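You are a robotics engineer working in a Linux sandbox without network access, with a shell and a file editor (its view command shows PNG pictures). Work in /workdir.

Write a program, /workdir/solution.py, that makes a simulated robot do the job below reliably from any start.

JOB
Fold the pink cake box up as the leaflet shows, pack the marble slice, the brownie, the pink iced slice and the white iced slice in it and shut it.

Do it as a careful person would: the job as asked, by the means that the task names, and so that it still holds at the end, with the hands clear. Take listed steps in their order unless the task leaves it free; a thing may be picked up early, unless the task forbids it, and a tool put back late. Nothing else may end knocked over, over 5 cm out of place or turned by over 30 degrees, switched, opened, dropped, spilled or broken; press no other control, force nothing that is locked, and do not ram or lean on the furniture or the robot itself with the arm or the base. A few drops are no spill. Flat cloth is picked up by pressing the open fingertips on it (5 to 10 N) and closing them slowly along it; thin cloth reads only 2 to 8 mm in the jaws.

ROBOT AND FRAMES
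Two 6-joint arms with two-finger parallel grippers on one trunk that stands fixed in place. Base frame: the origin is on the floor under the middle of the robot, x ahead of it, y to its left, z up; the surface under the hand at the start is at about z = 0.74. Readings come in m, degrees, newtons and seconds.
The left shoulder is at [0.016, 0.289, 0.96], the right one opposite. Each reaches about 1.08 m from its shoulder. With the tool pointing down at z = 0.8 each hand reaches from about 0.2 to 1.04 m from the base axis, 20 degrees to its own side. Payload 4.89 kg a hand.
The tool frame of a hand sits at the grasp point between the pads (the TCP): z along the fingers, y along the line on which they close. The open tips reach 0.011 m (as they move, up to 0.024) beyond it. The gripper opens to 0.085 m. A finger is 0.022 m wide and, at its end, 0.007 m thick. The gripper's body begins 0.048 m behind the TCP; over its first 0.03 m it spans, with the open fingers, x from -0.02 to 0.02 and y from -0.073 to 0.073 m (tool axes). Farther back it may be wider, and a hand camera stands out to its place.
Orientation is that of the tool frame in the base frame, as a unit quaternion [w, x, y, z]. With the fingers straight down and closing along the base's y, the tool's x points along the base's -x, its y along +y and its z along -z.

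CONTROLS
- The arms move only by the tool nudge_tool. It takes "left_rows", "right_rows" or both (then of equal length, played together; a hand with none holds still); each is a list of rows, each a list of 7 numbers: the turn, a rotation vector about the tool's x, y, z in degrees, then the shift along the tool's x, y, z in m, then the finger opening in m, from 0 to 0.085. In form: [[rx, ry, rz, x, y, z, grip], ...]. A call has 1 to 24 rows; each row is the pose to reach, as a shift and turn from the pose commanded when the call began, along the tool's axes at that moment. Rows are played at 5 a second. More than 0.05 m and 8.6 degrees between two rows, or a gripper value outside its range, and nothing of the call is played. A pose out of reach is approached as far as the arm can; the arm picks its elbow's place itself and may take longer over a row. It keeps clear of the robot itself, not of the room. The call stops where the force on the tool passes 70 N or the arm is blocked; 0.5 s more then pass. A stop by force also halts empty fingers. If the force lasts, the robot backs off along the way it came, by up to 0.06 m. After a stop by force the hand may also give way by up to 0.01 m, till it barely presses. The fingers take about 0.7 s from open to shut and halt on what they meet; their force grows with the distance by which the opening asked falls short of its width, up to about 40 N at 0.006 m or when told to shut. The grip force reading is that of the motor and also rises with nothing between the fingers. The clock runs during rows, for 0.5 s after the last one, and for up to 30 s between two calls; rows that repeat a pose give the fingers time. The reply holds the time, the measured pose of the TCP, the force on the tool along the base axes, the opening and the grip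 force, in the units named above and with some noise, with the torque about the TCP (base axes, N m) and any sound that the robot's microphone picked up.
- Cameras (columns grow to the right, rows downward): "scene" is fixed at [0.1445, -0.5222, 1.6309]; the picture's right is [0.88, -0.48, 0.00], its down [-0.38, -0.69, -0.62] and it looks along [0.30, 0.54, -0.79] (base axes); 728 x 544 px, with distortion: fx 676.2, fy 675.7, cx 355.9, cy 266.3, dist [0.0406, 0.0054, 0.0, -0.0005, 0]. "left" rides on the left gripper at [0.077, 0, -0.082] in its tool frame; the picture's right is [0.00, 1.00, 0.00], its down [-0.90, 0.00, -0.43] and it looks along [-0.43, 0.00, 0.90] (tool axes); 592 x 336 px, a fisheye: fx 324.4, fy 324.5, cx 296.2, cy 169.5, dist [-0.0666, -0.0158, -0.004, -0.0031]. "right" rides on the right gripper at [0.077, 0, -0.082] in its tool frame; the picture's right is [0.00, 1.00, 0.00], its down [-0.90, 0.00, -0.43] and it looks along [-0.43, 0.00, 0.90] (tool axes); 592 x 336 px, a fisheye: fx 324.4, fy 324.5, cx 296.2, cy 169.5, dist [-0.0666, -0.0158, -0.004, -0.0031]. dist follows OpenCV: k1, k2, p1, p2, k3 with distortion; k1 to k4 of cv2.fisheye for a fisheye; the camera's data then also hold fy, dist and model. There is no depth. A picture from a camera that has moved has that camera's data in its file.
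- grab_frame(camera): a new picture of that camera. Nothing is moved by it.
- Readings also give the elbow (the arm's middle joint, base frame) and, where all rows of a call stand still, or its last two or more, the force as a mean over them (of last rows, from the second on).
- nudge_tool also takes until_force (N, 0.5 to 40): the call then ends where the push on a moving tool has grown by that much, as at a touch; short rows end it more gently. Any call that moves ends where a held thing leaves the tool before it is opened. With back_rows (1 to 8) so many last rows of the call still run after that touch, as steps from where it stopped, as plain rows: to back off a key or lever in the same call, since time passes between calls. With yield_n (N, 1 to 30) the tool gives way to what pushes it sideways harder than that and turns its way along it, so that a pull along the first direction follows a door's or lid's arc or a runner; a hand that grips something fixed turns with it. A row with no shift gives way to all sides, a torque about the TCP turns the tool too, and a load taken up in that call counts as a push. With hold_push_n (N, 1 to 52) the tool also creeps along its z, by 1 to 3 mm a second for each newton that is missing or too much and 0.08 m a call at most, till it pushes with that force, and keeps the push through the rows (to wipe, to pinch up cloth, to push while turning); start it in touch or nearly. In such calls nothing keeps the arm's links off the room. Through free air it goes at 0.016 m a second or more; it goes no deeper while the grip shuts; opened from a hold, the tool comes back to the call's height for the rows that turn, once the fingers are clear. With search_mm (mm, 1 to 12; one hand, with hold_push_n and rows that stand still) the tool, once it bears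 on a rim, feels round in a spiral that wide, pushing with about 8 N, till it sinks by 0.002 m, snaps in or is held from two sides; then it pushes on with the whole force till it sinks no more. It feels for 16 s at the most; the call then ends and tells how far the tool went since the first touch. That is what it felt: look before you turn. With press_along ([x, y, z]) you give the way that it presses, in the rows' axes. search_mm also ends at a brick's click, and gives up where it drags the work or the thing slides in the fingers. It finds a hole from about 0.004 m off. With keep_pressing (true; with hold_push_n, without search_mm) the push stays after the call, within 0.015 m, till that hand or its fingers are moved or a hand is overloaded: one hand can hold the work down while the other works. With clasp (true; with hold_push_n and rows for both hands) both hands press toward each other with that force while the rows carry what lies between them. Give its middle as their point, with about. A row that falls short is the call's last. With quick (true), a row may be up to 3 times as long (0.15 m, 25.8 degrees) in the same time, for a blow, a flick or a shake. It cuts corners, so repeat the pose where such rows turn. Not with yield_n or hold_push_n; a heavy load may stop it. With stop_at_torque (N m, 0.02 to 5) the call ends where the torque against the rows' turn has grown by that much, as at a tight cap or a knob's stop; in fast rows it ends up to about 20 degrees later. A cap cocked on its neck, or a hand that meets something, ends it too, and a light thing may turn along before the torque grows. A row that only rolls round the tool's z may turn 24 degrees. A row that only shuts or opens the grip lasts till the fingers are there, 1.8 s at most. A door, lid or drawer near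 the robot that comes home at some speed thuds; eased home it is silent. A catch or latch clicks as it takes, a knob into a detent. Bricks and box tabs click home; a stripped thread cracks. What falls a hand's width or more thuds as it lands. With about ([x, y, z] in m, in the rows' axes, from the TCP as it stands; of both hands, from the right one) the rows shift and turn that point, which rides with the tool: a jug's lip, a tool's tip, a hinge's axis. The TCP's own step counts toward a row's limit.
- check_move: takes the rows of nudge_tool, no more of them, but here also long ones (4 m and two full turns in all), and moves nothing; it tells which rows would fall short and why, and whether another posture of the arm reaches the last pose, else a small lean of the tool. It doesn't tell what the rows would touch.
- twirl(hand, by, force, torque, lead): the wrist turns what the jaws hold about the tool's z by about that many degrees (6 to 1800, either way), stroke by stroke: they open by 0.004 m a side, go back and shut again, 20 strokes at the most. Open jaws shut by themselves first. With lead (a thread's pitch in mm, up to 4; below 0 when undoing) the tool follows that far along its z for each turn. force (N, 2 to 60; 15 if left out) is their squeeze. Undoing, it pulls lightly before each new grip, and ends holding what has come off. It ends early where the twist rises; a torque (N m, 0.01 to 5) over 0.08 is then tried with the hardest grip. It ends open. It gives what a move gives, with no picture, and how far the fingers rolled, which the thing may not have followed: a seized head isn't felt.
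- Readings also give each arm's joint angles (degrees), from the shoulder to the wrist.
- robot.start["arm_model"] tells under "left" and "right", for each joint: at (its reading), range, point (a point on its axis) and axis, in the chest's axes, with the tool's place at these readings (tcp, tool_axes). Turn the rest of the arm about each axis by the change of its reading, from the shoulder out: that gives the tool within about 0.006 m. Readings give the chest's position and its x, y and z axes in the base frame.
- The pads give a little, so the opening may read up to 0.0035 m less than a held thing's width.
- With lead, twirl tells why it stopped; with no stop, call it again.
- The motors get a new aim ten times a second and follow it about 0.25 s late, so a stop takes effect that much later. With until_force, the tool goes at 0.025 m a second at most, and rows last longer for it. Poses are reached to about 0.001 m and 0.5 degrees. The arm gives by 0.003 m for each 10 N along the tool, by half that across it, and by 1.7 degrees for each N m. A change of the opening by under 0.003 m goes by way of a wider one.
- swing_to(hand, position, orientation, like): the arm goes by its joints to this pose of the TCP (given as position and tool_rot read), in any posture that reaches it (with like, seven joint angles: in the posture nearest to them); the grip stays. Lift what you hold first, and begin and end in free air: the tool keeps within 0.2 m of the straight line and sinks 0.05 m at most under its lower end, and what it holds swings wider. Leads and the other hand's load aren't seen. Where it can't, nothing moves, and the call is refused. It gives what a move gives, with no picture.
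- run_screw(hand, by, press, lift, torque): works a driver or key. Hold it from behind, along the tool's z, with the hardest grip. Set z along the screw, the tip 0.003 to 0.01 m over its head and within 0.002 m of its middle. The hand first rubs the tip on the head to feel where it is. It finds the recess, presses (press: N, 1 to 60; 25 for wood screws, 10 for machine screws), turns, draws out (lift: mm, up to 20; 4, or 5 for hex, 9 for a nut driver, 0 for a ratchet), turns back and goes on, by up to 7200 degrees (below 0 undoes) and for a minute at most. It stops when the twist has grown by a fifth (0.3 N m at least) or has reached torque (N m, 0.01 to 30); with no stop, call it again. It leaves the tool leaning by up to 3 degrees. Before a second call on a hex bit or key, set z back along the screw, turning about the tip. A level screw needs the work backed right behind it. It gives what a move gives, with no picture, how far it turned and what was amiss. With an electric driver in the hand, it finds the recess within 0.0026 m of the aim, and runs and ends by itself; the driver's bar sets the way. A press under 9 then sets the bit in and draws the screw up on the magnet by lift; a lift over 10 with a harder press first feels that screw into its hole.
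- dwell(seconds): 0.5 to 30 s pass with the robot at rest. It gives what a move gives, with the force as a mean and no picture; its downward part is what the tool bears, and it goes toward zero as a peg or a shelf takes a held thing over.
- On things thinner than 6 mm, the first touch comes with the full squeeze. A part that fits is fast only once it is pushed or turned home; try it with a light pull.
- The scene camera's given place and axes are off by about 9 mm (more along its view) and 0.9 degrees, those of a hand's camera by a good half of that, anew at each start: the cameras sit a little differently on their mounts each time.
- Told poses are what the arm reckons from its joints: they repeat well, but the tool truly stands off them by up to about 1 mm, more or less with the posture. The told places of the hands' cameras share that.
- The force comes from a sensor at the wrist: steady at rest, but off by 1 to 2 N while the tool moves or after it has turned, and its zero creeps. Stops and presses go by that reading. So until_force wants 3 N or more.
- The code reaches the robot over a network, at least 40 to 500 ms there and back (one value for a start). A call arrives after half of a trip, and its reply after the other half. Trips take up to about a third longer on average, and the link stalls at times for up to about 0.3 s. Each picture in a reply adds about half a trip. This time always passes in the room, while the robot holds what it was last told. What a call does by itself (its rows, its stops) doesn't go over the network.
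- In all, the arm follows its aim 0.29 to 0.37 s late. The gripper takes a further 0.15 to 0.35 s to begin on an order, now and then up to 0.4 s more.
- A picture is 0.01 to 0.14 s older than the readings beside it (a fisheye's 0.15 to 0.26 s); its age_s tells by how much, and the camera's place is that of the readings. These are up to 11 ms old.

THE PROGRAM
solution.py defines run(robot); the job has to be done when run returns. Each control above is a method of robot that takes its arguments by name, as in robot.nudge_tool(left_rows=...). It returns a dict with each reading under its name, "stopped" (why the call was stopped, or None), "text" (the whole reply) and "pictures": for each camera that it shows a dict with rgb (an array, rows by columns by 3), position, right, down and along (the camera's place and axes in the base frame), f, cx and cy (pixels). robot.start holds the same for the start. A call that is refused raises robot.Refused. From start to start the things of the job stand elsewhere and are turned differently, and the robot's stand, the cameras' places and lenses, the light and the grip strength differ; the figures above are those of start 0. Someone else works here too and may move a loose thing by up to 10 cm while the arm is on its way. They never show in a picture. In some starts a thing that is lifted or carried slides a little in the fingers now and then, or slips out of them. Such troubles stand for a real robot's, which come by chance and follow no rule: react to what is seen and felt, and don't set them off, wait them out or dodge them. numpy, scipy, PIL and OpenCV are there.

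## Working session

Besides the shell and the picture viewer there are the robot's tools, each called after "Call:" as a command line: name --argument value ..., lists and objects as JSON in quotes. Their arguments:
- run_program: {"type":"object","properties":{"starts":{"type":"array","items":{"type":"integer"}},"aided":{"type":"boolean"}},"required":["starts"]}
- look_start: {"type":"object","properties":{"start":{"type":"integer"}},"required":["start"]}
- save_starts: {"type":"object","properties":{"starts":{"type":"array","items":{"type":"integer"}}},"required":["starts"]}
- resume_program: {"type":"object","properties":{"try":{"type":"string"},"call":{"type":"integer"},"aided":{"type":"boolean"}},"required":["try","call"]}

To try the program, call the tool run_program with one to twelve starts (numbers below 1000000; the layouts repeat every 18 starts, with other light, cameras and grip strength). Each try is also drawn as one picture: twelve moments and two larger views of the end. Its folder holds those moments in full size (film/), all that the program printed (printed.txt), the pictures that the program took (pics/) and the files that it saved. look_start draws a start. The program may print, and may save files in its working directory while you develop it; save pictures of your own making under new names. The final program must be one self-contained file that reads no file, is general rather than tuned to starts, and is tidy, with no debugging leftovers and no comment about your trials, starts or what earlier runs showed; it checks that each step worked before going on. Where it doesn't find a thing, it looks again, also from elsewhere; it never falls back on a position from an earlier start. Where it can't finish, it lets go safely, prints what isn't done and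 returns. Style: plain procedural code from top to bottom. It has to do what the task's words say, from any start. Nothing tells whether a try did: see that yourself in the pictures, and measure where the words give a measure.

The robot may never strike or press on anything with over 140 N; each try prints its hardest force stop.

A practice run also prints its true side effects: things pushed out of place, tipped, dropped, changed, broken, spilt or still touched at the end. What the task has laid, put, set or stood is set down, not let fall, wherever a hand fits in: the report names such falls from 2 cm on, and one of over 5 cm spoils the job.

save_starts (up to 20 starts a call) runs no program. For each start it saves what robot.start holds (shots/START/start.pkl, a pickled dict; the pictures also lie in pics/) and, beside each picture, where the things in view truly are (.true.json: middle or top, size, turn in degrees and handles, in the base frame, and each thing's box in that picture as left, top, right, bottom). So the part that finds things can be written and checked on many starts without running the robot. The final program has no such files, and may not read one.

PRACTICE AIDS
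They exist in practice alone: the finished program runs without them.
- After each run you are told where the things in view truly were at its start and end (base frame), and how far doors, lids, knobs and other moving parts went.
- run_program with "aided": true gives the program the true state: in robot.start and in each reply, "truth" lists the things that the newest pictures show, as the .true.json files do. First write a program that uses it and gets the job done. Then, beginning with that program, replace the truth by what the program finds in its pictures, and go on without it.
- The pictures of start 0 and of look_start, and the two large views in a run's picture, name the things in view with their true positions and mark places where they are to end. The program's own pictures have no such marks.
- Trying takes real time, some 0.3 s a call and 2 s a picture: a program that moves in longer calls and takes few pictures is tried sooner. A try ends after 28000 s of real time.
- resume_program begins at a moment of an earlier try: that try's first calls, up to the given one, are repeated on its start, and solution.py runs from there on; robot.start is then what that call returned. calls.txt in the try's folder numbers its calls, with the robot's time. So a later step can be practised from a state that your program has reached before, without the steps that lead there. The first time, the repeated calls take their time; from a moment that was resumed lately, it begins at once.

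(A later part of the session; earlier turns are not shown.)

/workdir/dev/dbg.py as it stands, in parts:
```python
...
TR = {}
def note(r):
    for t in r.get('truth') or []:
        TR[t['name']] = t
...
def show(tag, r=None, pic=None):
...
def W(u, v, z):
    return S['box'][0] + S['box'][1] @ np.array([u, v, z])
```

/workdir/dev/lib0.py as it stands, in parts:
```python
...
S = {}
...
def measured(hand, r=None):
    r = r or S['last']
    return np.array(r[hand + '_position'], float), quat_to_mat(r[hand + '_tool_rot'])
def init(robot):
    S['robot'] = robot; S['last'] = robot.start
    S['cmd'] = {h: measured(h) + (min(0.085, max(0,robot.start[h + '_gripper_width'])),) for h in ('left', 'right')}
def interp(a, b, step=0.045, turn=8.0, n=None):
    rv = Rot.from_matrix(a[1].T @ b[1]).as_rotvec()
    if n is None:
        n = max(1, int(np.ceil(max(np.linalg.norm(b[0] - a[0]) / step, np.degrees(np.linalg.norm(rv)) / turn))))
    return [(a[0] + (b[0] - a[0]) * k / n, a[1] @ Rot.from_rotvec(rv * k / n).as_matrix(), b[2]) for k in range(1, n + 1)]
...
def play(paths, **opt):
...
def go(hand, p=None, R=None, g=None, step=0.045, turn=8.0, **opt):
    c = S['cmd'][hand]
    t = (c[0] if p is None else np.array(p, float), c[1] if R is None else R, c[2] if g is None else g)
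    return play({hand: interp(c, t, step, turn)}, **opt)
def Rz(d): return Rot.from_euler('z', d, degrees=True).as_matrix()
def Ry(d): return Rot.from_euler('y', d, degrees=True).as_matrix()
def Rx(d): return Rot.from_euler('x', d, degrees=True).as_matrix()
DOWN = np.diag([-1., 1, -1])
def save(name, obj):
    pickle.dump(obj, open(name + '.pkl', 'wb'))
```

Call:
resume_program --try "003_start0" --call 12 --aided true

```text
start 0: the program ran to its end; ended at 54 s after 15 calls; force stops 0; side effects: slice box is still touched; picture: runs/004_start0/film.png
truly, at the start (base frame, m): pink cake box middle [0.409, 0.124, 0.741], turned -104.0 degrees; marble slice middle [0.393, -0.274, 0.755], turned -45.0 degrees; pink cake box inside top [0.41, 0.124, 0.742], turned -104.0 degrees; brownie middle [0.453, -0.333, 0.755], turned -45.0 degrees; pink iced slice middle [0.523, -0.262, 0.755], turned -45.0 degrees; white iced slice middle [0.463, -0.203, 0.755], turned -45.0 degrees; pink cake box lid middle [0.581, 0.08, 0.741], turned to -0.0 degrees (shut 90.0, open 0.0); cake finger tray middle [0.458, -0.268, 0.745], turned -45.0 degrees; pink cake box lid flap middle [0.662, 0.059, 0.741], turned to -0.0 degrees (shut 90.0, open 0.0); pink cake box left lid wing middle [0.612, 0.188, 0.741], turned to 0.0 degrees (shut 90.0, open 0.0); pink cake box back wall middle [0.497, 0.102, 0.741], turned to -0.0 degrees (shut 90.0, open 0.0); pink cake box right lid wing middle [0.556, -0.029, 0.741], turned to 0.0 degrees (shut 90.0, open 0.0); pink cake box left back ear middle [0.527, 0.22, 0.741], turned to 0.0 degrees (shut 90.0, open 0.0); pink cake box right back ear middle [0.466, -0.016, 0.741], turned to 0.0 degrees (shut 90.0, open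 0.0); pink cake box left side middle [0.44, 0.243, 0.741], turned to -0.0 degrees (shut 90.0, open 0.0); box leaflet middle [0.9, 0.09, 0.873], turned -88.0 degrees
truly, at the end (base frame, m): pink cake box middle [0.41, 0.125, 0.741], turned -104.0 degrees; marble slice middle [0.393, -0.274, 0.755], turned -45.0 degrees; pink cake box inside top [0.411, 0.125, 0.742], turned -104.0 degrees; brownie middle [0.453, -0.333, 0.755], turned -45.0 degrees; pink iced slice middle [0.523, -0.262, 0.755], turned -45.0 degrees; white iced slice middle [0.463, -0.203, 0.755], turned -45.0 degrees; pink cake box right side middle [0.379, 0.007, 0.743], turned to 3.4 degrees (shut 90.0, open 0.0); pink cake box left side middle [0.44, 0.243, 0.741], turned to 0.1 degrees (shut 90.0, open 0.0); pink cake box front wall middle [0.322, 0.148, 0.741], turned to 0.0 degrees (shut 90.0, open 0.0); pink cake box back wall middle [0.497, 0.102, 0.741], turned to 0.1 degrees (shut 90.0, open 0.0); pink cake box right back ear middle [0.466, -0.015, 0.743], turned to 0.0 degrees (shut 90.0, open 0.0); pink cake box right front ear middle [0.291, 0.03, 0.743], turned to -0.0 degrees (shut 90.0, open 0.0); pink cake box left back ear middle [0.527, 0.22, 0.741], turned to 0.1 degrees (shut 90.0, open 0.0); pink cake box left front ear middle [0.351, 0.266, 0.741], turned to -0.0 degrees (shut 90.0, open 0.0); pink cake box wall top middle [0.294, 0.155, 0.741], turned to -0.0 degrees (shut 90.0, open 0.0); pink cake box inner wall middle [0.267, 0.162, 0.741], turned to -0.0 degrees (shut 90.0, open 0.0)
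truly, parts that move: pink cake box lid turns from 90 (shut) to 0 (open) degrees: -0 at the start, -0 to -0 on the way, -0 at the end; pink cake box lid flap turns from 90 (shut) to 0 (open) degrees: -0 at the start, -0 to -0 on the way, -0 at the end; pink cake box left lid wing turns from 90 (shut) to 0 (open) degrees: 0 at the start, 0 to 0 on the way, 0 at the end; pink cake box back wall turns from 90 (shut) to 0 (open) degrees: -0 at the start, -0 to 0.1 on the way, 0.1 at the end; pink cake box right lid wing turns from 90 (shut) to 0 (open) degrees: 0 at the start, 0 to 0 on the way, 0 at the end; pink cake box left back ear turns from 90 (shut) to 0 (open) degrees: 0 at the start, 0 to 0.1 on the way, 0.1 at the end; pink cake box right back ear turns from 90 (shut) to 0 (open) degrees: 0 at the start, 0 to 0 on the way, 0 at the end; pink cake box left side turns from 90 (shut) to 0 (open) degrees: -0 at the start, -0 to 0.1 on the way, 0.1 at the end
start t=26.8 l p=[0.6, 53.3, 22.6] F=[-2.1, -0.9, 13.5] g=0.0 r p=[-0.1, -152.4, 24.7] F=[0.8, -1.8, 0.2] g=0.0
      [([0.409, 0.125, 0.741], -104.0, 0)]
preload t=28.1 l p=[0.8, 53.5, 22.6] F=[-1.7, -0.6, 13.6] g=0.0 r p=[0.3, -151.6, 24.8] F=[0.2, -5.0, -0.3] g=0.0
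      [([0.41, 0.125, 0.741], -104.0, 0)]
20 t=29.9 l p=[0.7, 53.6, 22.6] F=[-0.1, 0.4, 16.3] g=0.0 r p=[0.2, -148.9, 41.2] F=[0.8, -4.4, -1.1] g=0.0
     right side 18 [([0.41, 0.125, 0.741], -104.0, 0)]
45 t=31.4 l p=[0.6, 53.6, 22.6] F=[0.0, -0.1, 16.0] g=0.0 r p=[0.8, -136.3, 60.3] F=[0.1, -0.9, -0.1] g=0.0
     right side 3 [([0.41, 0.125, 0.741], -104.0, 0)]
back t=32.6 l p=[0.8, 53.6, 22.6] F=[-1.3, 1.6, 15.4] g=0.0 r p=[0.5, -170.0, 53.9] F=[-0.0, 0.1, -0.3] g=0.0
     right side 3 [([0.41, 0.125, 0.741], -104.0, 0)]
under t=36.1 l p=[0.6, 53.6, 22.6] F=[0.4, -0.3, 16.0] g=0.0 r p=[0.3, -147.4, 28.8] F=[0.7, -1.2, -0.8] g=0.0
     right side 3 [([0.41, 0.125, 0.741], -104.0, 0)]
a t=37.8 l p=[0.6, 53.6, 22.6] F=[0.3, -0.1, 15.9] g=0.0 r p=[-0.3, -127.5, 51.2] F=[0.3, -0.9, -0.5] g=0.0
     right side 3 [([0.41, 0.125, 0.741], -104.0, 0)]
b t=39.3 l p=[0.6, 53.6, 22.6] F=[0.7, -0.0, 15.2] g=0.0 r p=[-0.1, -114.8, 56.1] F=[0.6, -1.3, -0.5] g=0.0
     right side 3 [([0.41, 0.125, 0.741], -104.0, 0)]
back t=40.7 l p=[0.6, 53.6, 22.6] F=[0.4, 1.2, 15.7] g=0.0 r p=[0.3, -162.7, 55.9] F=[1.3, -0.6, -0.8] g=0.0
     right side 3 [([0.41, 0.125, 0.741], -104.0, 0)]
c t=42.4 l p=[0.6, 53.6, 22.6] F=[0.5, 0.3, 15.5] g=0.0 r p=[-0.1, -97.0, 55.4] F=[0.5, -1.2, -0.7] g=0.0
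     right side 3 [([0.41, 0.125, 0.741], -104.0, 0)]
back t=43.8 l p=[0.6, 53.6, 22.6] F=[0.5, 1.5, 15.2] g=0.0 r p=[0.2, -162.2, 55.7] F=[0.6, -0.2, -0.2] g=0.0
     right side 3 [([0.41, 0.125, 0.741], -104.0, 0)]
d t=45.6 l p=[0.6, 53.6, 22.6] F=[0.7, -0.3, 15.0] g=0.0 r p=[-0.0, -81.7, 55.5] F=[0.6, -1.1, -0.3] g=0.0
     right side 3 [([0.41, 0.125, 0.741], -104.0, 0)]
back t=47.0 l p=[0.6, 53.6, 22.6] F=[0.0, 2.3, 15.6] g=0.0 r p=[-0.1, -162.5, 55.9] F=[0.9, -0.6, -0.7] g=0.0
     right side 3 [([0.41, 0.125, 0.741], -104.0, 0)]
dwell t=52.9 l p=[0.7, 53.6, 22.6] F=[0.3, 1.1, 15.8] g=0.0 r p=[0.1, -162.2, 56.0] F=[0.8, -0.7, -0.7] g=0.0
     right side 3 [([0.41, 0.125, 0.741], -104.0, 0)]
real 42.135172843933105
```

```bash
cd /workdir; ls runs
```

```text
002_start0
003_start0
004_start0
```

```bash
cd /workdir/dev; cat > e3.py <<'EOF'
TIP=0.024
def pose(tip,R,g=0.0):
    R=S['box'][1]@R
    return (W(*tip)-R[:,2]*TIP,R,g)
def mv(hand,t,**k):
    return go(hand,t[0],t[1],t[2],**k)
def run(robot):
    t0=time.time()
    init(robot); note(robot.start)
    S['box']=(np.array([0.409,0.124,0.74]),Rz(-14))
    RR=DOWN
    p=S['box'][1].T@(measured('right')[0]-S['box'][0]); v0=p[1]; z0=-0.0003
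    mv('right',pose((0,v0-0.002,z0),RR)); show('low')
    def arc(a,pre): 
        rad=0.052-pre
        return pose((0,v0+0.052-rad*np.cos(np.radians(a)),z0+rad*np.sin(np.radians(a))),RR)
    play({'right':[arc(0,0.004)]*2}); show('preload')
    play({'right':[arc(a,0.004) for a in (3,7,12,20)]}); show('20')
    play({'right':[arc(a,0.004) for a in (25,30)]}); show('30')
    play({'right':[arc(a,0.004) for a in (36,45)]}); show('45')
    mv('right',pose((0,-0.17,0.03),RR)); show('back')
    mv('right',pose((0,-0.17,0.001),RR)); 
    RT=Rx(35)@DOWN
    mv('right',pose((0,-0.17,0.005),RT)); 
    mv('right',pose((0,-0.135,0.006),RT),step=0.01); show('under')
    mv('right',pose((0,-0.115,0.03),RT),step=0.01); show('a')
    mv('right',pose((0,-0.103,0.035),RT),step=0.01); show('b')
    mv('right',pose((0,-0.15,0.035),RT)); show('back')
    mv('right',pose((0,-0.085,0.035),RT),step=0.02); show('c')
    mv('right',pose((0,-0.15,0.035),RT)); show('back')
    mv('right',pose((0,-0.07,0.035),RT),step=0.02); show('d')
    mv('right',pose((0,-0.15,0.035),RT)); show('back')
    S['last']=robot.dwell(seconds=5); show('dwell',pic='right')
    print('real',time.time()-t0)
EOF
cat lib0.py dbg.py e3.py > ../solution.py
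```

```text
(no output)
```

Call:
resume_program --try "003_start0" --call 12 --aided true

```text
start 0: the program ran to its end; ended at 58 s after 18 calls; force stops 0; side effects: slice box is still touched; picture: runs/005_start0/film.png
truly, at the start (base frame, m): pink cake box middle [0.409, 0.124, 0.741], turned -104.0 degrees; marble slice middle [0.393, -0.274, 0.755], turned -45.0 degrees; pink cake box inside top [0.41, 0.124, 0.742], turned -104.0 degrees; brownie middle [0.453, -0.333, 0.755], turned -45.0 degrees; pink iced slice middle [0.523, -0.262, 0.755], turned -45.0 degrees; white iced slice middle [0.463, -0.203, 0.755], turned -45.0 degrees; pink cake box lid middle [0.581, 0.08, 0.741], turned to -0.0 degrees (shut 90.0, open 0.0); cake finger tray middle [0.458, -0.268, 0.745], turned -45.0 degrees; pink cake box lid flap middle [0.662, 0.059, 0.741], turned to -0.0 degrees (shut 90.0, open 0.0); pink cake box left lid wing middle [0.612, 0.188, 0.741], turned to 0.0 degrees (shut 90.0, open 0.0); pink cake box back wall middle [0.497, 0.102, 0.741], turned to -0.0 degrees (shut 90.0, open 0.0); pink cake box right lid wing middle [0.556, -0.029, 0.741], turned to 0.0 degrees (shut 90.0, open 0.0); pink cake box left back ear middle [0.527, 0.22, 0.741], turned to 0.0 degrees (shut 90.0, open 0.0); pink cake box right back ear middle [0.466, -0.016, 0.741], turned to 0.0 degrees (shut 90.0, open 0.0); pink cake box left side middle [0.44, 0.243, 0.741], turned to -0.0 degrees (shut 90.0, open 0.0); box leaflet middle [0.9, 0.09, 0.873], turned -88.0 degrees
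truly, at the end (base frame, m): pink cake box middle [0.413, 0.135, 0.741], turned -105.0 degrees; marble slice middle [0.393, -0.274, 0.755], turned -45.0 degrees; pink cake box inside top [0.414, 0.134, 0.742], turned -105.0 degrees; brownie middle [0.453, -0.333, 0.755], turned -45.0 degrees; pink iced slice middle [0.523, -0.262, 0.755], turned -45.0 degrees; white iced slice middle [0.463, -0.203, 0.755], turned -45.0 degrees; pink cake box right side middle [0.383, 0.021, 0.756], turned to 34.1 degrees (shut 90.0, open 0.0); pink cake box left side middle [0.444, 0.253, 0.741], turned to 0.2 degrees (shut 90.0, open 0.0); pink cake box front wall middle [0.325, 0.158, 0.741], turned to 0.1 degrees (shut 90.0, open 0.0); pink cake box back wall middle [0.501, 0.112, 0.741], turned to 0.1 degrees (shut 90.0, open 0.0); pink cake box right back ear middle [0.47, -0.002, 0.755], turned to 0.1 degrees (shut 90.0, open 0.0); pink cake box right front ear middle [0.295, 0.044, 0.755], turned to 0.0 degrees (shut 90.0, open 0.0); pink cake box left front ear middle [0.355, 0.276, 0.741], turned to 0.2 degrees (shut 90.0, open 0.0); pink cake box left back ear middle [0.531, 0.23, 0.741], turned to 0.1 degrees (shut 90.0, open 0.0); pink cake box wall top middle [0.298, 0.165, 0.741], turned to -0.0 degrees (shut 90.0, open 0.0); pink cake box inner wall middle [0.271, 0.172, 0.741], turned to -0.0 degrees (shut 90.0, open 0.0)
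truly, parts that move: pink cake box lid turns from 90 (shut) to 0 (open) degrees: -0 at the start, -0 to -0 on the way, -0 at the end; pink cake box lid flap turns from 90 (shut) to 0 (open) degrees: -0 at the start, -0 to -0 on the way, -0 at the end; pink cake box left lid wing turns from 90 (shut) to 0 (open) degrees: 0 at the start, 0 to 0 on the way, 0 at the end; pink cake box back wall turns from 90 (shut) to 0 (open) degrees: -0 at the start, -0 to 0.1 on the way, 0.1 at the end; pink cake box right lid wing turns from 90 (shut) to 0 (open) degrees: 0 at the start, 0 to 0 on the way, 0 at the end; pink cake box left back ear turns from 90 (shut) to 0 (open) degrees: 0 at the start, 0 to 0.1 on the way, 0.1 at the end; pink cake box right back ear turns from 90 (shut) to 0 (open) degrees: 0 at the start, 0 to 0.1 on the way, 0.1 at the end; pink cake box left side turns from 90 (shut) to 0 (open) degrees: -0 at the start, -0 to 0.2 on the way, 0.2 at the end
low t=27.9 l p=[0.6, 53.3, 22.6] F=[-2.0, -0.9, 13.7] g=0.0 r p=[0.5, -153.7, 24.1] F=[0.3, 0.2, 0.0] g=0.0
      [([0.409, 0.125, 0.741], -104.0, 0)]
preload t=29.3 l p=[0.9, 54.3, 22.5] F=[-0.1, 2.4, 16.0] g=0.0 r p=[0.5, -150.8, 24.0] F=[-0.2, -10.0, 4.0] g=0.0
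      [([0.41, 0.126, 0.741], -104.0, 0)]
20 t=31.1 l p=[0.8, 54.5, 22.5] F=[0.2, 2.6, 15.8] g=0.0 r p=[0.1, -148.0, 39.4] F=[0.7, -8.5, 0.3] g=0.0
     right side 18 [([0.41, 0.126, 0.741], -104.0, 0)]
30 t=32.4 l p=[0.8, 54.5, 22.5] F=[0.3, 2.6, 15.2] g=0.0 r p=[0.2, -144.6, 47.4] F=[-0.4, -8.7, 1.8] g=0.0
     right side 27 [([0.41, 0.126, 0.741], -104.0, 0)]
45 t=33.8 l p=[0.8, 54.6, 22.5] F=[-0.0, 3.1, 15.4] g=0.0 r p=[0.4, -136.6, 58.7] F=[0.6, -7.8, 3.8] g=0.0
     right side 43 [([0.41, 0.126, 0.741], -104.0, 0)]
back t=35.1 l p=[0.8, 54.6, 22.5] F=[-0.5, 3.4, 16.1] g=0.0 r p=[0.0, -170.5, 54.1] F=[0.1, 0.2, 0.0] g=0.0
     right side 17 [([0.41, 0.126, 0.741], -104.0, 0)]
under t=40.0 l p=[1.1, 55.7, 22.4] F=[-1.1, 7.0, 12.4] g=0.0 r p=[0.1, -153.0, 27.5] F=[1.7, -15.0, 3.9] g=0.0
     right side 19 [([0.413, 0.134, 0.741], -105.0, 0)]
a t=41.8 l p=[1.3, 56.0, 22.3] F=[-0.3, 8.0, 14.0] g=0.0 r p=[0.4, -131.0, 53.1] F=[-0.4, -8.8, 7.4] g=0.0
     right side 56 [([0.413, 0.136, 0.741], -105.0, 0)]
b t=43.2 l p=[1.3, 55.9, 22.3] F=[-0.2, 7.6, 14.5] g=0.0 r p=[0.6, -117.8, 59.7] F=[-0.4, -6.3, 11.0] g=0.0
     right side 72 [([0.413, 0.136, 0.741], -105.0, 0)]
back t=44.6 l p=[1.3, 55.4, 22.3] F=[-0.8, 6.1, 14.6] g=0.0 r p=[0.3, -163.6, 54.9] F=[0.9, -0.4, -0.5] g=0.0
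     right side 34 [([0.413, 0.135, 0.741], -105.0, 0)]
c t=46.3 l p=[1.3, 55.0, 22.4] F=[-0.1, 4.7, 14.3] g=0.0 r p=[-0.3, -98.4, 54.3] F=[1.1, -1.1, -0.7] g=0.0
     right side 34 [([0.413, 0.135, 0.741], -105.0, 0)]
back t=47.7 l p=[1.4, 54.9, 22.4] F=[-0.3, 5.7, 14.8] g=0.0 r p=[-0.1, -163.7, 54.2] F=[1.4, -0.9, -1.1] g=0.0
     right side 34 [([0.413, 0.135, 0.741], -105.0, 0)]
d t=49.5 l p=[1.3, 54.7, 22.4] F=[0.4, 3.8, 15.1] g=0.0 r p=[0.1, -83.8, 54.9] F=[0.4, -1.5, -0.3] g=0.0
     right side 34 [([0.413, 0.135, 0.741], -105.0, 0)]
back t=50.8 l p=[1.3, 54.7, 22.4] F=[0.4, 4.5, 14.5] g=0.0 r p=[0.6, -163.8, 54.6] F=[1.6, -0.8, -0.7] g=0.0
     right side 34 [([0.413, 0.135, 0.741], -105.0, 0)]
dwell t=56.8 l p=[1.2, 54.5, 22.4] F=[0.3, 3.0, 15.3] g=0.0 r p=[0.6, -163.8, 54.5] F=[1.1, -0.7, -0.3] g=0.0
     right side 34 [([0.413, 0.135, 0.741], -105.0, 0)]
real 41.57790923118591
```

```bash
cd /workdir; ls runs
```

```text
002_start0
003_start0
004_start0
005_start0
```

```bash
cd /workdir/dev; cat > e3.py <<'EOF'
TIP=0.024
def pose(tip,R,g=0.0):
    R=S['box'][1]@R
    return (W(*tip)-R[:,2]*TIP,R,g)
def mv(hand,t,**k):
    return go(hand,t[0],t[1],t[2],**k)
def ang(): return TR['pink cake box right side']['now']
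def run(robot):
    t0=time.time()
    init(robot); note(robot.start)
    S['box']=(np.array([0.4093,0.125,0.74]),Rz(-14))
    RR=Rz(90)@DOWN
    mv('right',pose((0,-0.17,0.01),DOWN))
    mv('right',pose((0,-0.17,0.005),RR),turn=8.4)
    mv('right',pose((0,-0.163,0.0),RR)); show('low')
    mv('right',pose((0,-0.153,0.0),RR),step=0.001,until_force=4); show('edge')
    p=S['box'][1].T@(measured('right')[0]-S['box'][0]); v0=p[1]; z0=0
    def arc(a,rad,dz=0): 
        return pose((0,v0+0.052-rad*np.cos(np.radians(a)),z0+dz+rad*np.sin(np.radians(a))),RR)
    play({'right':[arc(a,0.048) for a in (0,0,3,7,12,20,28,36,45)]}); show('45')
    def back():
        c=S['cmd']['right']; p=S['box'][1].T@(c[0]-S['box'][0])
        z=max(p[2]-TIP,0.03)
        play({'right':interp(c,pose((0,-0.125,z),RR),0.03)+[pose((0,-0.165,0.03),RR)]}); show('back')
    back()
    def push(to):
        a0=ang()
        path=[pose((0,-0.167,0.052*np.sin(np.radians(a0))-0.012),RR)]
        for a in np.linspace(a0,to,int((to-a0)/12)+2):
            if a<=90: path.append(arc(a,0.052,-0.010+0.003*(a-a0)/(90-a0)))
            else: path.append(arc(a,0.045,0.002*np.sin(np.radians(a-90))))
        play({'right':path}); show('push %d'%to)
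    push(90); back()
    push(90); S['last']=robot.dwell(seconds=5); back()
    push(120); back()
    push(150); back()
    push(175); back()
    S['last']=robot.dwell(seconds=5); show('dwell',pic='right')
    print('real',time.time()-t0)
EOF
cat lib0.py dbg.py e3.py > ../solution.py
```

```text
(no output)
```

Call:
resume_program --try "003_start0" --call 12 --aided true

```text
start 0: the program ran to its end; ended at 73 s after 19 calls; force stops 0; side effects: slice box is still touched; picture: runs/006_start0/film.png
truly, at the start (base frame, m): pink cake box middle [0.409, 0.124, 0.741], turned -104.0 degrees; marble slice middle [0.393, -0.274, 0.755], turned -45.0 degrees; pink cake box inside top [0.41, 0.124, 0.742], turned -104.0 degrees; brownie middle [0.453, -0.333, 0.755], turned -45.0 degrees; pink iced slice middle [0.523, -0.262, 0.755], turned -45.0 degrees; white iced slice middle [0.463, -0.203, 0.755], turned -45.0 degrees; pink cake box lid middle [0.581, 0.08, 0.741], turned to -0.0 degrees (shut 90.0, open 0.0); cake finger tray middle [0.458, -0.268, 0.745], turned -45.0 degrees; pink cake box lid flap middle [0.662, 0.059, 0.741], turned to -0.0 degrees (shut 90.0, open 0.0); pink cake box left lid wing middle [0.612, 0.188, 0.741], turned to 0.0 degrees (shut 90.0, open 0.0); pink cake box back wall middle [0.497, 0.102, 0.741], turned to -0.0 degrees (shut 90.0, open 0.0); pink cake box right lid wing middle [0.556, -0.029, 0.741], turned to 0.0 degrees (shut 90.0, open 0.0); pink cake box left back ear middle [0.527, 0.22, 0.741], turned to 0.0 degrees (shut 90.0, open 0.0); pink cake box right back ear middle [0.466, -0.016, 0.741], turned to 0.0 degrees (shut 90.0, open 0.0); pink cake box left side middle [0.44, 0.243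, 0.741], turned to -0.0 degrees (shut 90.0, open 0.0); box leaflet middle [0.9, 0.09, 0.873], turned -88.0 degrees
truly, at the end (base frame, m): pink cake box middle [0.41, 0.127, 0.741], turned -104.0 degrees; marble slice middle [0.393, -0.274, 0.755], turned -45.0 degrees; pink cake box inside top [0.411, 0.126, 0.742], turned -104.0 degrees; brownie middle [0.453, -0.333, 0.755], turned -45.0 degrees; pink iced slice middle [0.523, -0.262, 0.755], turned -45.0 degrees; white iced slice middle [0.463, -0.203, 0.755], turned -45.0 degrees; pink cake box right side middle [0.386, 0.031, 0.767], turned to 84.5 degrees (shut 90.0, open 0.0); pink cake box left side middle [0.441, 0.245, 0.741], turned to 0.1 degrees (shut 90.0, open 0.0); pink cake box right back ear middle [0.462, -0.006, 0.765], turned to -39.0 degrees (shut 90.0, open 0.0); pink cake box right front ear middle [0.298, 0.036, 0.765], turned to -35.7 degrees (shut 90.0, open 0.0); pink cake box front wall middle [0.322, 0.149, 0.741], turned to 0.0 degrees (shut 90.0, open 0.0); pink cake box back wall middle [0.498, 0.104, 0.741], turned to 0.1 degrees (shut 90.0, open 0.0); pink cake box left back ear middle [0.528, 0.222, 0.741], turned to 0.1 degrees (shut 90.0, open 0.0); pink cake box left front ear middle [0.352, 0.267, 0.741], turned to 0.0 degrees (shut 90.0, open 0.0); pink cake box wall top middle [0.295, 0.156, 0.741], turned to -0.0 degrees (shut 90.0, open 0.0); pink cake box inner wall middle [0.268, 0.163, 0.741], turned to -0.0 degrees (shut 90.0, open 0.0)
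truly, parts that move: pink cake box lid turns from 90 (shut) to 0 (open) degrees: -0 at the start, -0 to -0 on the way, -0 at the end; pink cake box lid flap turns from 90 (shut) to 0 (open) degrees: -0 at the start, -0 to -0 on the way, -0 at the end; pink cake box left lid wing turns from 90 (shut) to 0 (open) degrees: 0 at the start, 0 to 0 on the way, 0 at the end; pink cake box back wall turns from 90 (shut) to 0 (open) degrees: -0 at the start, -0 to 0.1 on the way, 0.1 at the end; pink cake box right lid wing turns from 90 (shut) to 0 (open) degrees: 0 at the start, 0 to 0 on the way, 0 at the end; pink cake box left back ear turns from 90 (shut) to 0 (open) degrees: 0 at the start, 0 to 0.1 on the way, 0.1 at the end; pink cake box right back ear turns from 90 (shut) to 0 (open) degrees: 0 at the start, -76.7 to 0 on the way, -39 at the end; pink cake box left side turns from 90 (shut) to 0 (open) degrees: -0 at the start, -0 to 0.1 on the way, 0.1 at the end
in row 7 (right hand): the force on the tool changed by as muc']
      [([0.409, 0.125, 0.741], -104.0, 0)]
45 t=37.5 l p=[0.8, 53.4, 22.2] F=[-1.9, 5.0, 15.6] g=0.0 r p=[0.1, -144.1, 59.3] F=[-0.2, -10.3, 6.8] g=0.0
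     right side 43 [([0.41, 0.126, 0.741], -105.0, 0)]
back t=38.9 l p=[0.7, 54.3, 22.3] F=[-1.6, 5.9, 15.2] g=0.0 r p=[0.1, -164.0, 54.3] F=[-0.2, -0.1, 0.1] g=0.0
     right side 22 [([0.41, 0.127, 0.741], -105.0, 0)]
push 90 t=41.5 l p=[0.8, 54.0, 22.3] F=[-1.0, 4.8, 15.6] g=0.0 r p=[0.1, -107.0, 69.0] F=[0.2, -1.7, -0.7] g=0.0
     right side 88 [([0.41, 0.127, 0.741], -105.0, 0)]
back t=42.9 l p=[0.8, 53.9, 22.3] F=[-1.5, 5.8, 15.6] g=0.0 r p=[-0.0, -164.8, 54.4] F=[0.2, 0.9, -0.3] g=0.0
     right side 43 [([0.41, 0.127, 0.741], -105.0, 0)]
push 90 t=45.1 l p=[0.8, 53.8, 22.3] F=[-0.9, 4.5, 15.6] g=0.0 r p=[0.2, -107.5, 68.7] F=[-0.5, -1.4, -0.5] g=0.0
     right side 88 [([0.41, 0.127, 0.741], -105.0, 0)]
back t=52.4 l p=[1.0, 53.6, 22.4] F=[-0.7, 4.5, 15.1] g=0.0 r p=[0.1, -165.1, 54.3] F=[-0.2, 0.3, -0.4] g=0.0
     right side 50 [([0.41, 0.127, 0.741], -105.0, 0)]
push 120 t=55.0 l p=[1.0, 53.5, 22.4] F=[-0.9, 3.6, 15.7] g=0.0 r p=[-0.3, -84.9, 64.1] F=[-0.7, -1.8, 0.3] g=0.0
     right side 118 [([0.41, 0.127, 0.741], -105.0, 0)]
back t=56.5 l p=[1.0, 53.5, 22.4] F=[-1.0, 4.8, 16.0] g=0.0 r p=[-0.0, -164.9, 54.2] F=[-0.2, 0.4, -0.4] g=0.0
     right side 59 [([0.41, 0.127, 0.741], -105.0, 0)]
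push 150 t=59.5 l p=[1.0, 53.4, 22.4] F=[-0.3, 3.0, 15.1] g=0.0 r p=[-0.1, -69.4, 50.2] F=[-0.8, -4.9, 5.4] g=0.0
     right side 146, right back ear -13, right front ear -13 [([0.41, 0.127, 0.741], -105.0, 0)]
back t=61.1 l p=[1.0, 53.4, 22.4] F=[-0.2, 1.8, 12.9] g=0.0 r p=[0.3, -164.9, 54.1] F=[0.0, 0.2, -0.5] g=0.0
     right side 74, right back ear -4, right front ear -4 [([0.41, 0.127, 0.741], -105.0, 0)]
push 175 t=64.3 l p=[0.9, 53.4, 22.4] F=[0.8, 1.9, 15.4] g=0.0 r p=[-0.1, -63.0, 36.7] F=[-3.3, -9.2, 23.1] g=0.0
     right side 165, right back ear -77, right front ear -72 [([0.41, 0.127, 0.741], -104.0, 0)]
back t=66.0 l p=[0.9, 53.4, 22.4] F=[0.3, 4.2, 14.4] g=0.0 r p=[-0.2, -164.8, 53.9] F=[-0.4, 0.2, -0.1] g=0.0
     right side 84, right back ear -39, right front ear -36 [([0.41, 0.127, 0.741], -104.0, 0)]
dwell t=72.0 l p=[0.8, 53.3, 22.4] F=[0.2, 2.7, 14.7] g=0.0 r p=[-0.4, -164.5, 53.7] F=[-0.6, 0.4, 0.0] g=0.0
     right side 84, right back ear -39, right front ear -36 [([0.41, 0.127, 0.741], -104.0, 0)]
real 61.47043061256409
```

```bash
cd /workdir; ls runs; cat runs/006_start0/calls.txt | tr '\n' ';'; head -12 runs/006_start0/printed.txt
```

```text
002_start0
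003_start0
004_start0
005_start0
006_start0
1 2.3 s nudge_tool;2 3.7 s nudge_tool;3 6.8 s nudge_tool;4 8.6 s nudge_tool;5 11.8 s nudge_tool;6 13.8 s nudge_tool;7 14.2 s grab_frame;8 17.9 s nudge_tool;9 19.4 s dwell;10 20.6 s nudge_tool;11 25.3 s nudge_tool;12 26.8 s dwell;13 28.1 s nudge_tool;14 31.2 s nudge_tool;15 32.4 s nudge_tool;16 34.7 s nudge_tool;17 37.5 s nudge_tool;18 38.9 s nudge_tool;19 41.5 s nudge_tool;20 42.9 s nudge_tool;21 45.1 s nudge_tool;22 51.0 s dwell;23 52.4 s nudge_tool;24 55.0 s nudge_tool;25 56.5 s nudge_tool;26 59.5 s nudge_tool;27 61.1 s nudge_tool;28 64.3 s nudge_tool;29 66.0 s nudge_tool;30 72.0 s dwell;31 72.3 s grab_frame;low t=32.4 l p=[0.6, 52.3, 22.6] F=[-2.5, 1.2, 12.8] g=0.0 r p=[0.9, -162.7, 24.3] F=[1.9, -1.4, 1.1] g=0.0
      [([0.409, 0.125, 0.741], -104.0, 0)]
edge t=34.7 STOP l p=[0.5, 52.4, 22.6] F=[-0.6, -2.3, 16.4] g=0.0 r p=[0.2, -159.3, 24.2] F=[-0.1, -0.3, -0.2] g=0.0
    TEXT ['stopped in row 7 (right hand): the force on the tool changed by as muc']
      [([0.409, 0.125, 0.741], -104.0, 0)]
45 t=37.5 l p=[0.8, 53.4, 22.2] F=[-1.9, 5.0, 15.6] g=0.0 r p=[0.1, -144.1, 59.3] F=[-0.2, -10.3, 6.8] g=0.0
     right side 43 [([0.41, 0.126, 0.741], -105.0, 0)]
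back t=38.9 l p=[0.7, 54.3, 22.3] F=[-1.6, 5.9, 15.2] g=0.0 r p=[0.1, -164.0, 54.3] F=[-0.2, -0.1, 0.1] g=0.0
     right side 22 [([0.41, 0.127, 0.741], -105.0, 0)]
push 90 t=41.5 l p=[0.8, 54.0, 22.3] F=[-1.0, 4.8, 15.6] g=0.0 r p=[0.1, -107.0, 69.0] F=[0.2, -1.7, -0.7] g=0.0
     right side 88 [([0.41, 0.127, 0.741], -105.0, 0)]
back t=42.9 l p=[0.8, 53.9, 22.3] F=[-1.5, 5.8, 15.6] g=0.0 r p=[-0.0, -164.8, 54.4] F=[0.2, 0.9, -0.3] g=0.0
```

View /workdir/runs/006_start0/film.png

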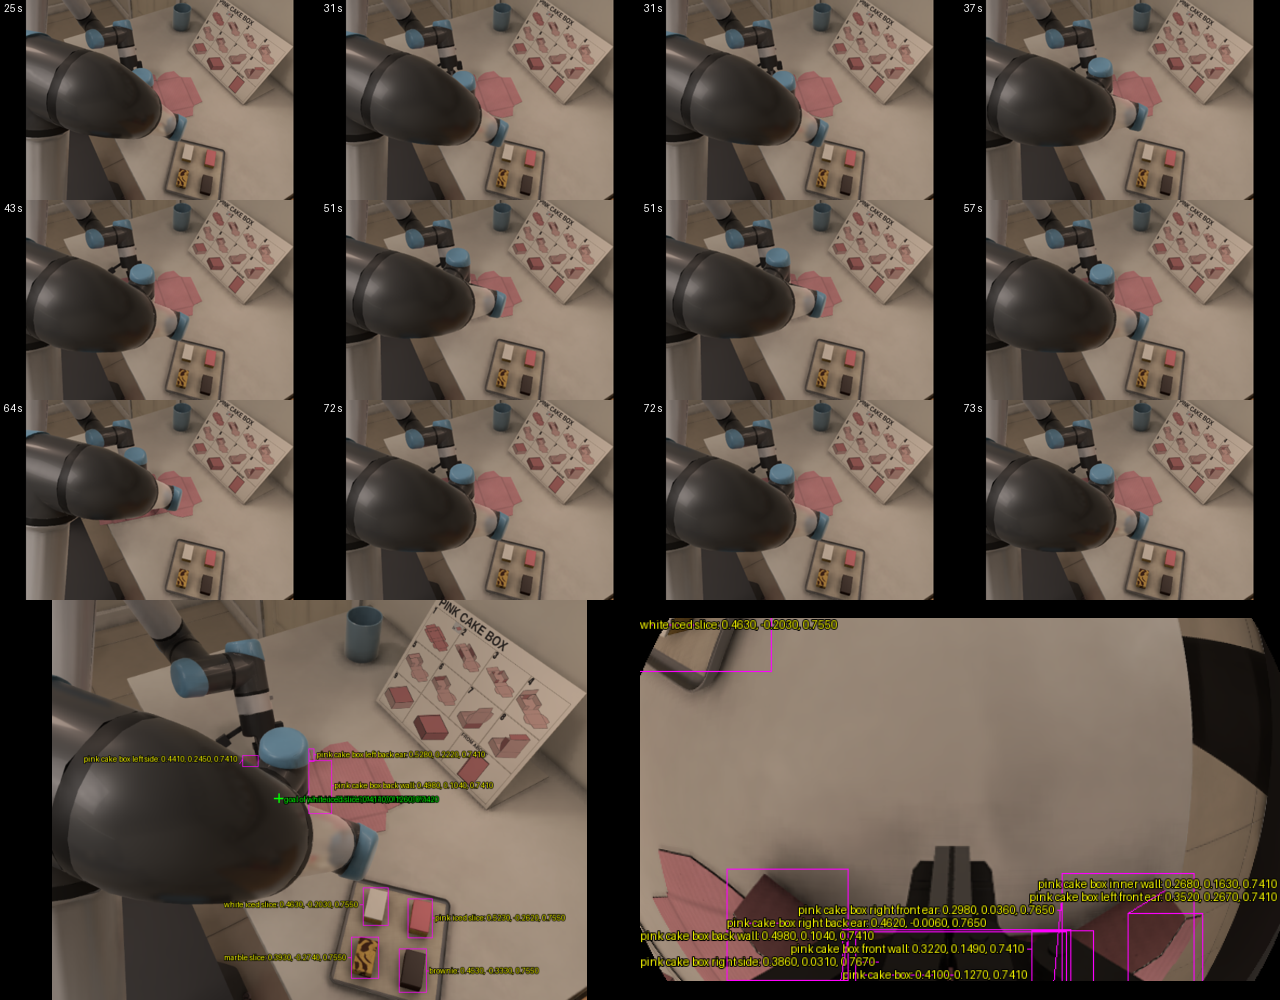

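```bash
cd /workdir/dev; cat > e3.py <<'EOF'
TIP=0.024
def pose(tip,R,g=0.0):
    R=S['box'][1]@R
    return (W(*tip)-R[:,2]*TIP,R,g)
def mv(hand,t,**k):
    return go(hand,t[0],t[1],t[2],**k)
def ang(): return TR['pink cake box right side']['now']
def run(robot):
    t0=time.time()
    init(robot); note(robot.start)
    S['box']=(np.array([0.4093,0.125,0.74]),Rz(-14))
    RR=Rz(90)@DOWN
    v0=-0.1593; z0=0
    def arc(a,rad,dz=0): 
        return pose((0,v0+0.052-rad*np.cos(np.radians(a)),z0+dz+rad*np.sin(np.radians(a))),RR)
    def back():
        c=S['cmd']['right']; p=S['box'][1].T@(c[0]-S['box'][0])
        z=max(p[2]-TIP,0.03)
        play({'right':interp(c,pose((0,-0.125,z),RR),0.03)+[pose((0,-0.165,0.03),RR)]}); show('back')
    def push(to):
        a0=ang()
        path=[pose((0,-0.167,0.052*np.sin(np.radians(a0))-0.012),RR)]
        for a in np.linspace(a0,to,int((to-a0)/12)+2):
            if a<=90: path.append(arc(a,0.052,-0.010+0.003*(a-a0)/(90-a0)))
            else: path.append(arc(a,0.045,0.002*np.sin(np.radians(a-90))))
        play({'right':path}); show('push %d'%to)
    for d in (0,3,6,12,25):
        push(137)
        if d: S['last']=robot.dwell(seconds=d)
        back()
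    S['last']=robot.dwell(seconds=20); show('dwell')
    print('real',time.time()-t0)
EOF
cat lib0.py dbg.py e3.py > ../solution.py
```

```text
(no output)
```

Call:
resume_program --try "006_start0" --call 18 --aided true

```text
start 0: the program crashed; ended at 63 s after 9 calls; force stops 0; side effects: slice box is still touched; picture: runs/007_start0/film.png
truly, at the start (base frame, m): pink cake box middle [0.409, 0.124, 0.741], turned -104.0 degrees; marble slice middle [0.393, -0.274, 0.755], turned -45.0 degrees; pink cake box inside top [0.41, 0.124, 0.742], turned -104.0 degrees; brownie middle [0.453, -0.333, 0.755], turned -45.0 degrees; pink iced slice middle [0.523, -0.262, 0.755], turned -45.0 degrees; white iced slice middle [0.463, -0.203, 0.755], turned -45.0 degrees; pink cake box lid middle [0.581, 0.08, 0.741], turned to -0.0 degrees (shut 90.0, open 0.0); cake finger tray middle [0.458, -0.268, 0.745], turned -45.0 degrees; pink cake box lid flap middle [0.662, 0.059, 0.741], turned to -0.0 degrees (shut 90.0, open 0.0); pink cake box left lid wing middle [0.612, 0.188, 0.741], turned to 0.0 degrees (shut 90.0, open 0.0); pink cake box back wall middle [0.497, 0.102, 0.741], turned to -0.0 degrees (shut 90.0, open 0.0); pink cake box right lid wing middle [0.556, -0.029, 0.741], turned to 0.0 degrees (shut 90.0, open 0.0); pink cake box left back ear middle [0.527, 0.22, 0.741], turned to 0.0 degrees (shut 90.0, open 0.0); pink cake box right back ear middle [0.466, -0.016, 0.741], turned to 0.0 degrees (shut 90.0, open 0.0); pink cake box left side middle [0.44, 0.243, 0.741], turned to -0.0 degrees (shut 90.0, open 0.0); box leaflet middle [0.9, 0.09, 0.873], turned -88.0 degrees
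truly, at the end (base frame, m): pink cake box middle [0.41, 0.127, 0.741], turned -105.0 degrees; marble slice middle [0.393, -0.274, 0.755], turned -45.0 degrees; pink cake box inside top [0.411, 0.126, 0.742], turned -105.0 degrees; brownie middle [0.453, -0.333, 0.755], turned -45.0 degrees; pink iced slice middle [0.523, -0.262, 0.755], turned -45.0 degrees; white iced slice middle [0.463, -0.203, 0.755], turned -45.0 degrees; pink cake box right side middle [0.385, 0.029, 0.767], turned to 80.5 degrees (shut 90.0, open 0.0); pink cake box left side middle [0.441, 0.245, 0.741], turned to 0.1 degrees (shut 90.0, open 0.0); pink cake box front wall middle [0.322, 0.149, 0.741], turned to 0.0 degrees (shut 90.0, open 0.0); pink cake box back wall middle [0.498, 0.104, 0.741], turned to 0.1 degrees (shut 90.0, open 0.0); pink cake box right back ear middle [0.472, 0.007, 0.766], turned to -0.0 degrees (shut 90.0, open 0.0); pink cake box left back ear middle [0.528, 0.222, 0.741], turned to 0.1 degrees (shut 90.0, open 0.0); pink cake box left front ear middle [0.352, 0.267, 0.741], turned to 0.0 degrees (shut 90.0, open 0.0); pink cake box right front ear middle [0.297, 0.052, 0.766], turned to 0.0 degrees (shut 90.0, open 0.0); pink cake box wall top middle [0.295, 0.156, 0.741], turned to -0.0 degrees (shut 90.0, open 0.0); pink cake box inner wall middle [0.268, 0.163, 0.741], turned to -0.0 degrees (shut 90.0, open 0.0)
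truly, parts that move: pink cake box lid turns from 90 (shut) to 0 (open) degrees: -0 at the start, -0 to -0 on the way, -0 at the end; pink cake box lid flap turns from 90 (shut) to 0 (open) degrees: -0 at the start, -0 to -0 on the way, -0 at the end; pink cake box left lid wing turns from 90 (shut) to 0 (open) degrees: 0 at the start, 0 to 0 on the way, 0 at the end; pink cake box back wall turns from 90 (shut) to 0 (open) degrees: -0 at the start, -0 to 0.1 on the way, 0.1 at the end; pink cake box right lid wing turns from 90 (shut) to 0 (open) degrees: 0 at the start, 0 to 0 on the way, 0 at the end; pink cake box left back ear turns from 90 (shut) to 0 (open) degrees: 0 at the start, 0 to 0.1 on the way, 0.1 at the end; pink cake box right back ear turns from 90 (shut) to 0 (open) degrees: 0 at the start, -0.1 to 0 on the way, -0 at the end; pink cake box left side turns from 90 (shut) to 0 (open) degrees: -0 at the start, -0 to 0.1 on the way, 0.1 at the end
push 137 t=42.3 l p=[0.9, 53.9, 22.6] F=[-0.9, 4.4, 15.7] g=0.0 r p=[0.1, -74.9, 55.8] F=[0.1, -1.3, 1.3] g=0.0
     right side 136 [([0.41, 0.127, 0.741], -105.0, 0)]
back t=43.9 l p=[0.9, 53.8, 22.6] F=[-1.2, 5.7, 15.1] g=0.0 r p=[0.2, -165.9, 53.2] F=[0.0, 0.0, 0.3] g=0.0
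     right side 68 [([0.41, 0.127, 0.741], -105.0, 0)]
push 137 t=46.4 l p=[1.0, 53.5, 22.2] F=[-1.1, 4.1, 15.5] g=0.0 r p=[0.1, -74.8, 55.5] F=[-0.3, -1.4, 0.3] g=0.0
     right side 136 [([0.41, 0.127, 0.741], -105.0, 0)]
back t=52.0 l p=[1.0, 53.4, 22.2] F=[-0.8, 4.8, 15.5] g=0.0 r p=[-0.3, -165.6, 53.3] F=[-0.1, 0.4, 0.1] g=0.0
     right side 78 [([0.41, 0.127, 0.741], -105.0, 0)]
push 137 t=54.4 l p=[1.1, 53.2, 22.2] F=[-0.6, 3.1, 15.1] g=0.0 r p=[0.4, -74.9, 55.2] F=[0.5, -1.6, 0.3] g=0.0
     right side 136 [([0.41, 0.127, 0.741], -105.0, 0)]
back t=62.9 l p=[1.0, 53.1, 22.2] F=[-0.4, 3.9, 15.2] g=0.0 r p=[0.3, -165.3, 53.9] F=[-0.3, -0.1, 0.1] g=0.0
     right side 80 [([0.41, 0.127, 0.741], -105.0, 0)]
Traceback (most recent call last):
  File "solution.py", line 103, in run
    push(137)
    ~~~~^^^^^
  File "solution.py", line 101, in push
    play({'right':path}); show('push %d'%to)
    ~~~~^^^^^^^^^^^^^^^^
  File "solution.py", line 27, in play
    r = S['robot'].nudge_tool(**{h + '_rows': rows_of(S['cmd'][h], p[i:i + 24]) for h, p in paths.items()}, **opt)
Refused: row 2 steps farther than a row can; nothing moved
```

```bash
cd /workdir; cut -c1-110 $(ls -d runs/* | tail -1)/printed.txt
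```

```text
push 137 t=42.3 l p=[0.9, 53.9, 22.6] F=[-0.9, 4.4, 15.7] g=0.0 r p=[0.1, -74.9, 55.8] F=[0.1, -1.3, 1.3] g=0.
     right side 136 [([0.41, 0.127, 0.741], -105.0, 0)]
back t=43.9 l p=[0.9, 53.8, 22.6] F=[-1.2, 5.7, 15.1] g=0.0 r p=[0.2, -165.9, 53.2] F=[0.0, 0.0, 0.3] g=0.0
     right side 68 [([0.41, 0.127, 0.741], -105.0, 0)]
push 137 t=46.4 l p=[1.0, 53.5, 22.2] F=[-1.1, 4.1, 15.5] g=0.0 r p=[0.1, -74.8, 55.5] F=[-0.3, -1.4, 0.3] g=0
     right side 136 [([0.41, 0.127, 0.741], -105.0, 0)]
back t=52.0 l p=[1.0, 53.4, 22.2] F=[-0.8, 4.8, 15.5] g=0.0 r p=[-0.3, -165.6, 53.3] F=[-0.1, 0.4, 0.1] g=0.0
     right side 78 [([0.41, 0.127, 0.741], -105.0, 0)]
push 137 t=54.4 l p=[1.1, 53.2, 22.2] F=[-0.6, 3.1, 15.1] g=0.0 r p=[0.4, -74.9, 55.2] F=[0.5, -1.6, 0.3] g=0.
     right side 136 [([0.41, 0.127, 0.741], -105.0, 0)]
back t=62.9 l p=[1.0, 53.1, 22.2] F=[-0.4, 3.9, 15.2] g=0.0 r p=[0.3, -165.3, 53.9] F=[-0.3, -0.1, 0.1] g=0.0
     right side 80 [([0.41, 0.127, 0.741], -105.0, 0)]
Traceback (most recent call last):
  File "solution.py", line 103, in run
    push(137)
    ~~~~^^^^^
  File "solution.py", line 101, in push
    play({'right':path}); show('push %d'%to)
    ~~~~^^^^^^^^^^^^^^^^
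  File "solution.py", line 27, in play
    r = S['robot'].nudge_tool(**{h + '_rows': rows_of(S['cmd'][h], p[i:i + 24]) for h, p in paths.items()}, **
Refused: row 2 steps farther than a row can; nothing moved
```

```bash
cd /workdir/dev; cat > e4.py <<'EOF'
def run(robot):
    init(robot); out=[]
    RL=Ry(25.4)@DOWN
    cam=np.array([0.55,-0.10,1.16])
    RR=Rx(90)@DOWN
    play({'left':interp(S['cmd']['left'],(cam-RL@np.array([0.077,0,-0.082]),RL,0.085)),
          'right':interp(S['cmd']['right'],(np.array([0.5,-0.06,0.90]),RR,0.0))})
    def shot():
        r=robot.grab_frame(camera='left'); out.append((r['pictures']['left'],measured('right',r),r['right_gripper_width'])); print(r['right_position'],r['right_tool_rot'],r['right_joint angles'])
    robot.dwell(seconds=0.5); shot()
    R2=RR@Rz(-90)
    go('right',R=R2,turn=20); robot.dwell(seconds=0.5); shot()
    for g in (0.03,0.05,0.085):
        go('right',g=g); robot.dwell(seconds=0.5); shot()
    save('pics',out)
EOF
cat lib0.py e4.py > ../solution.py
```

```text
(no output)
```

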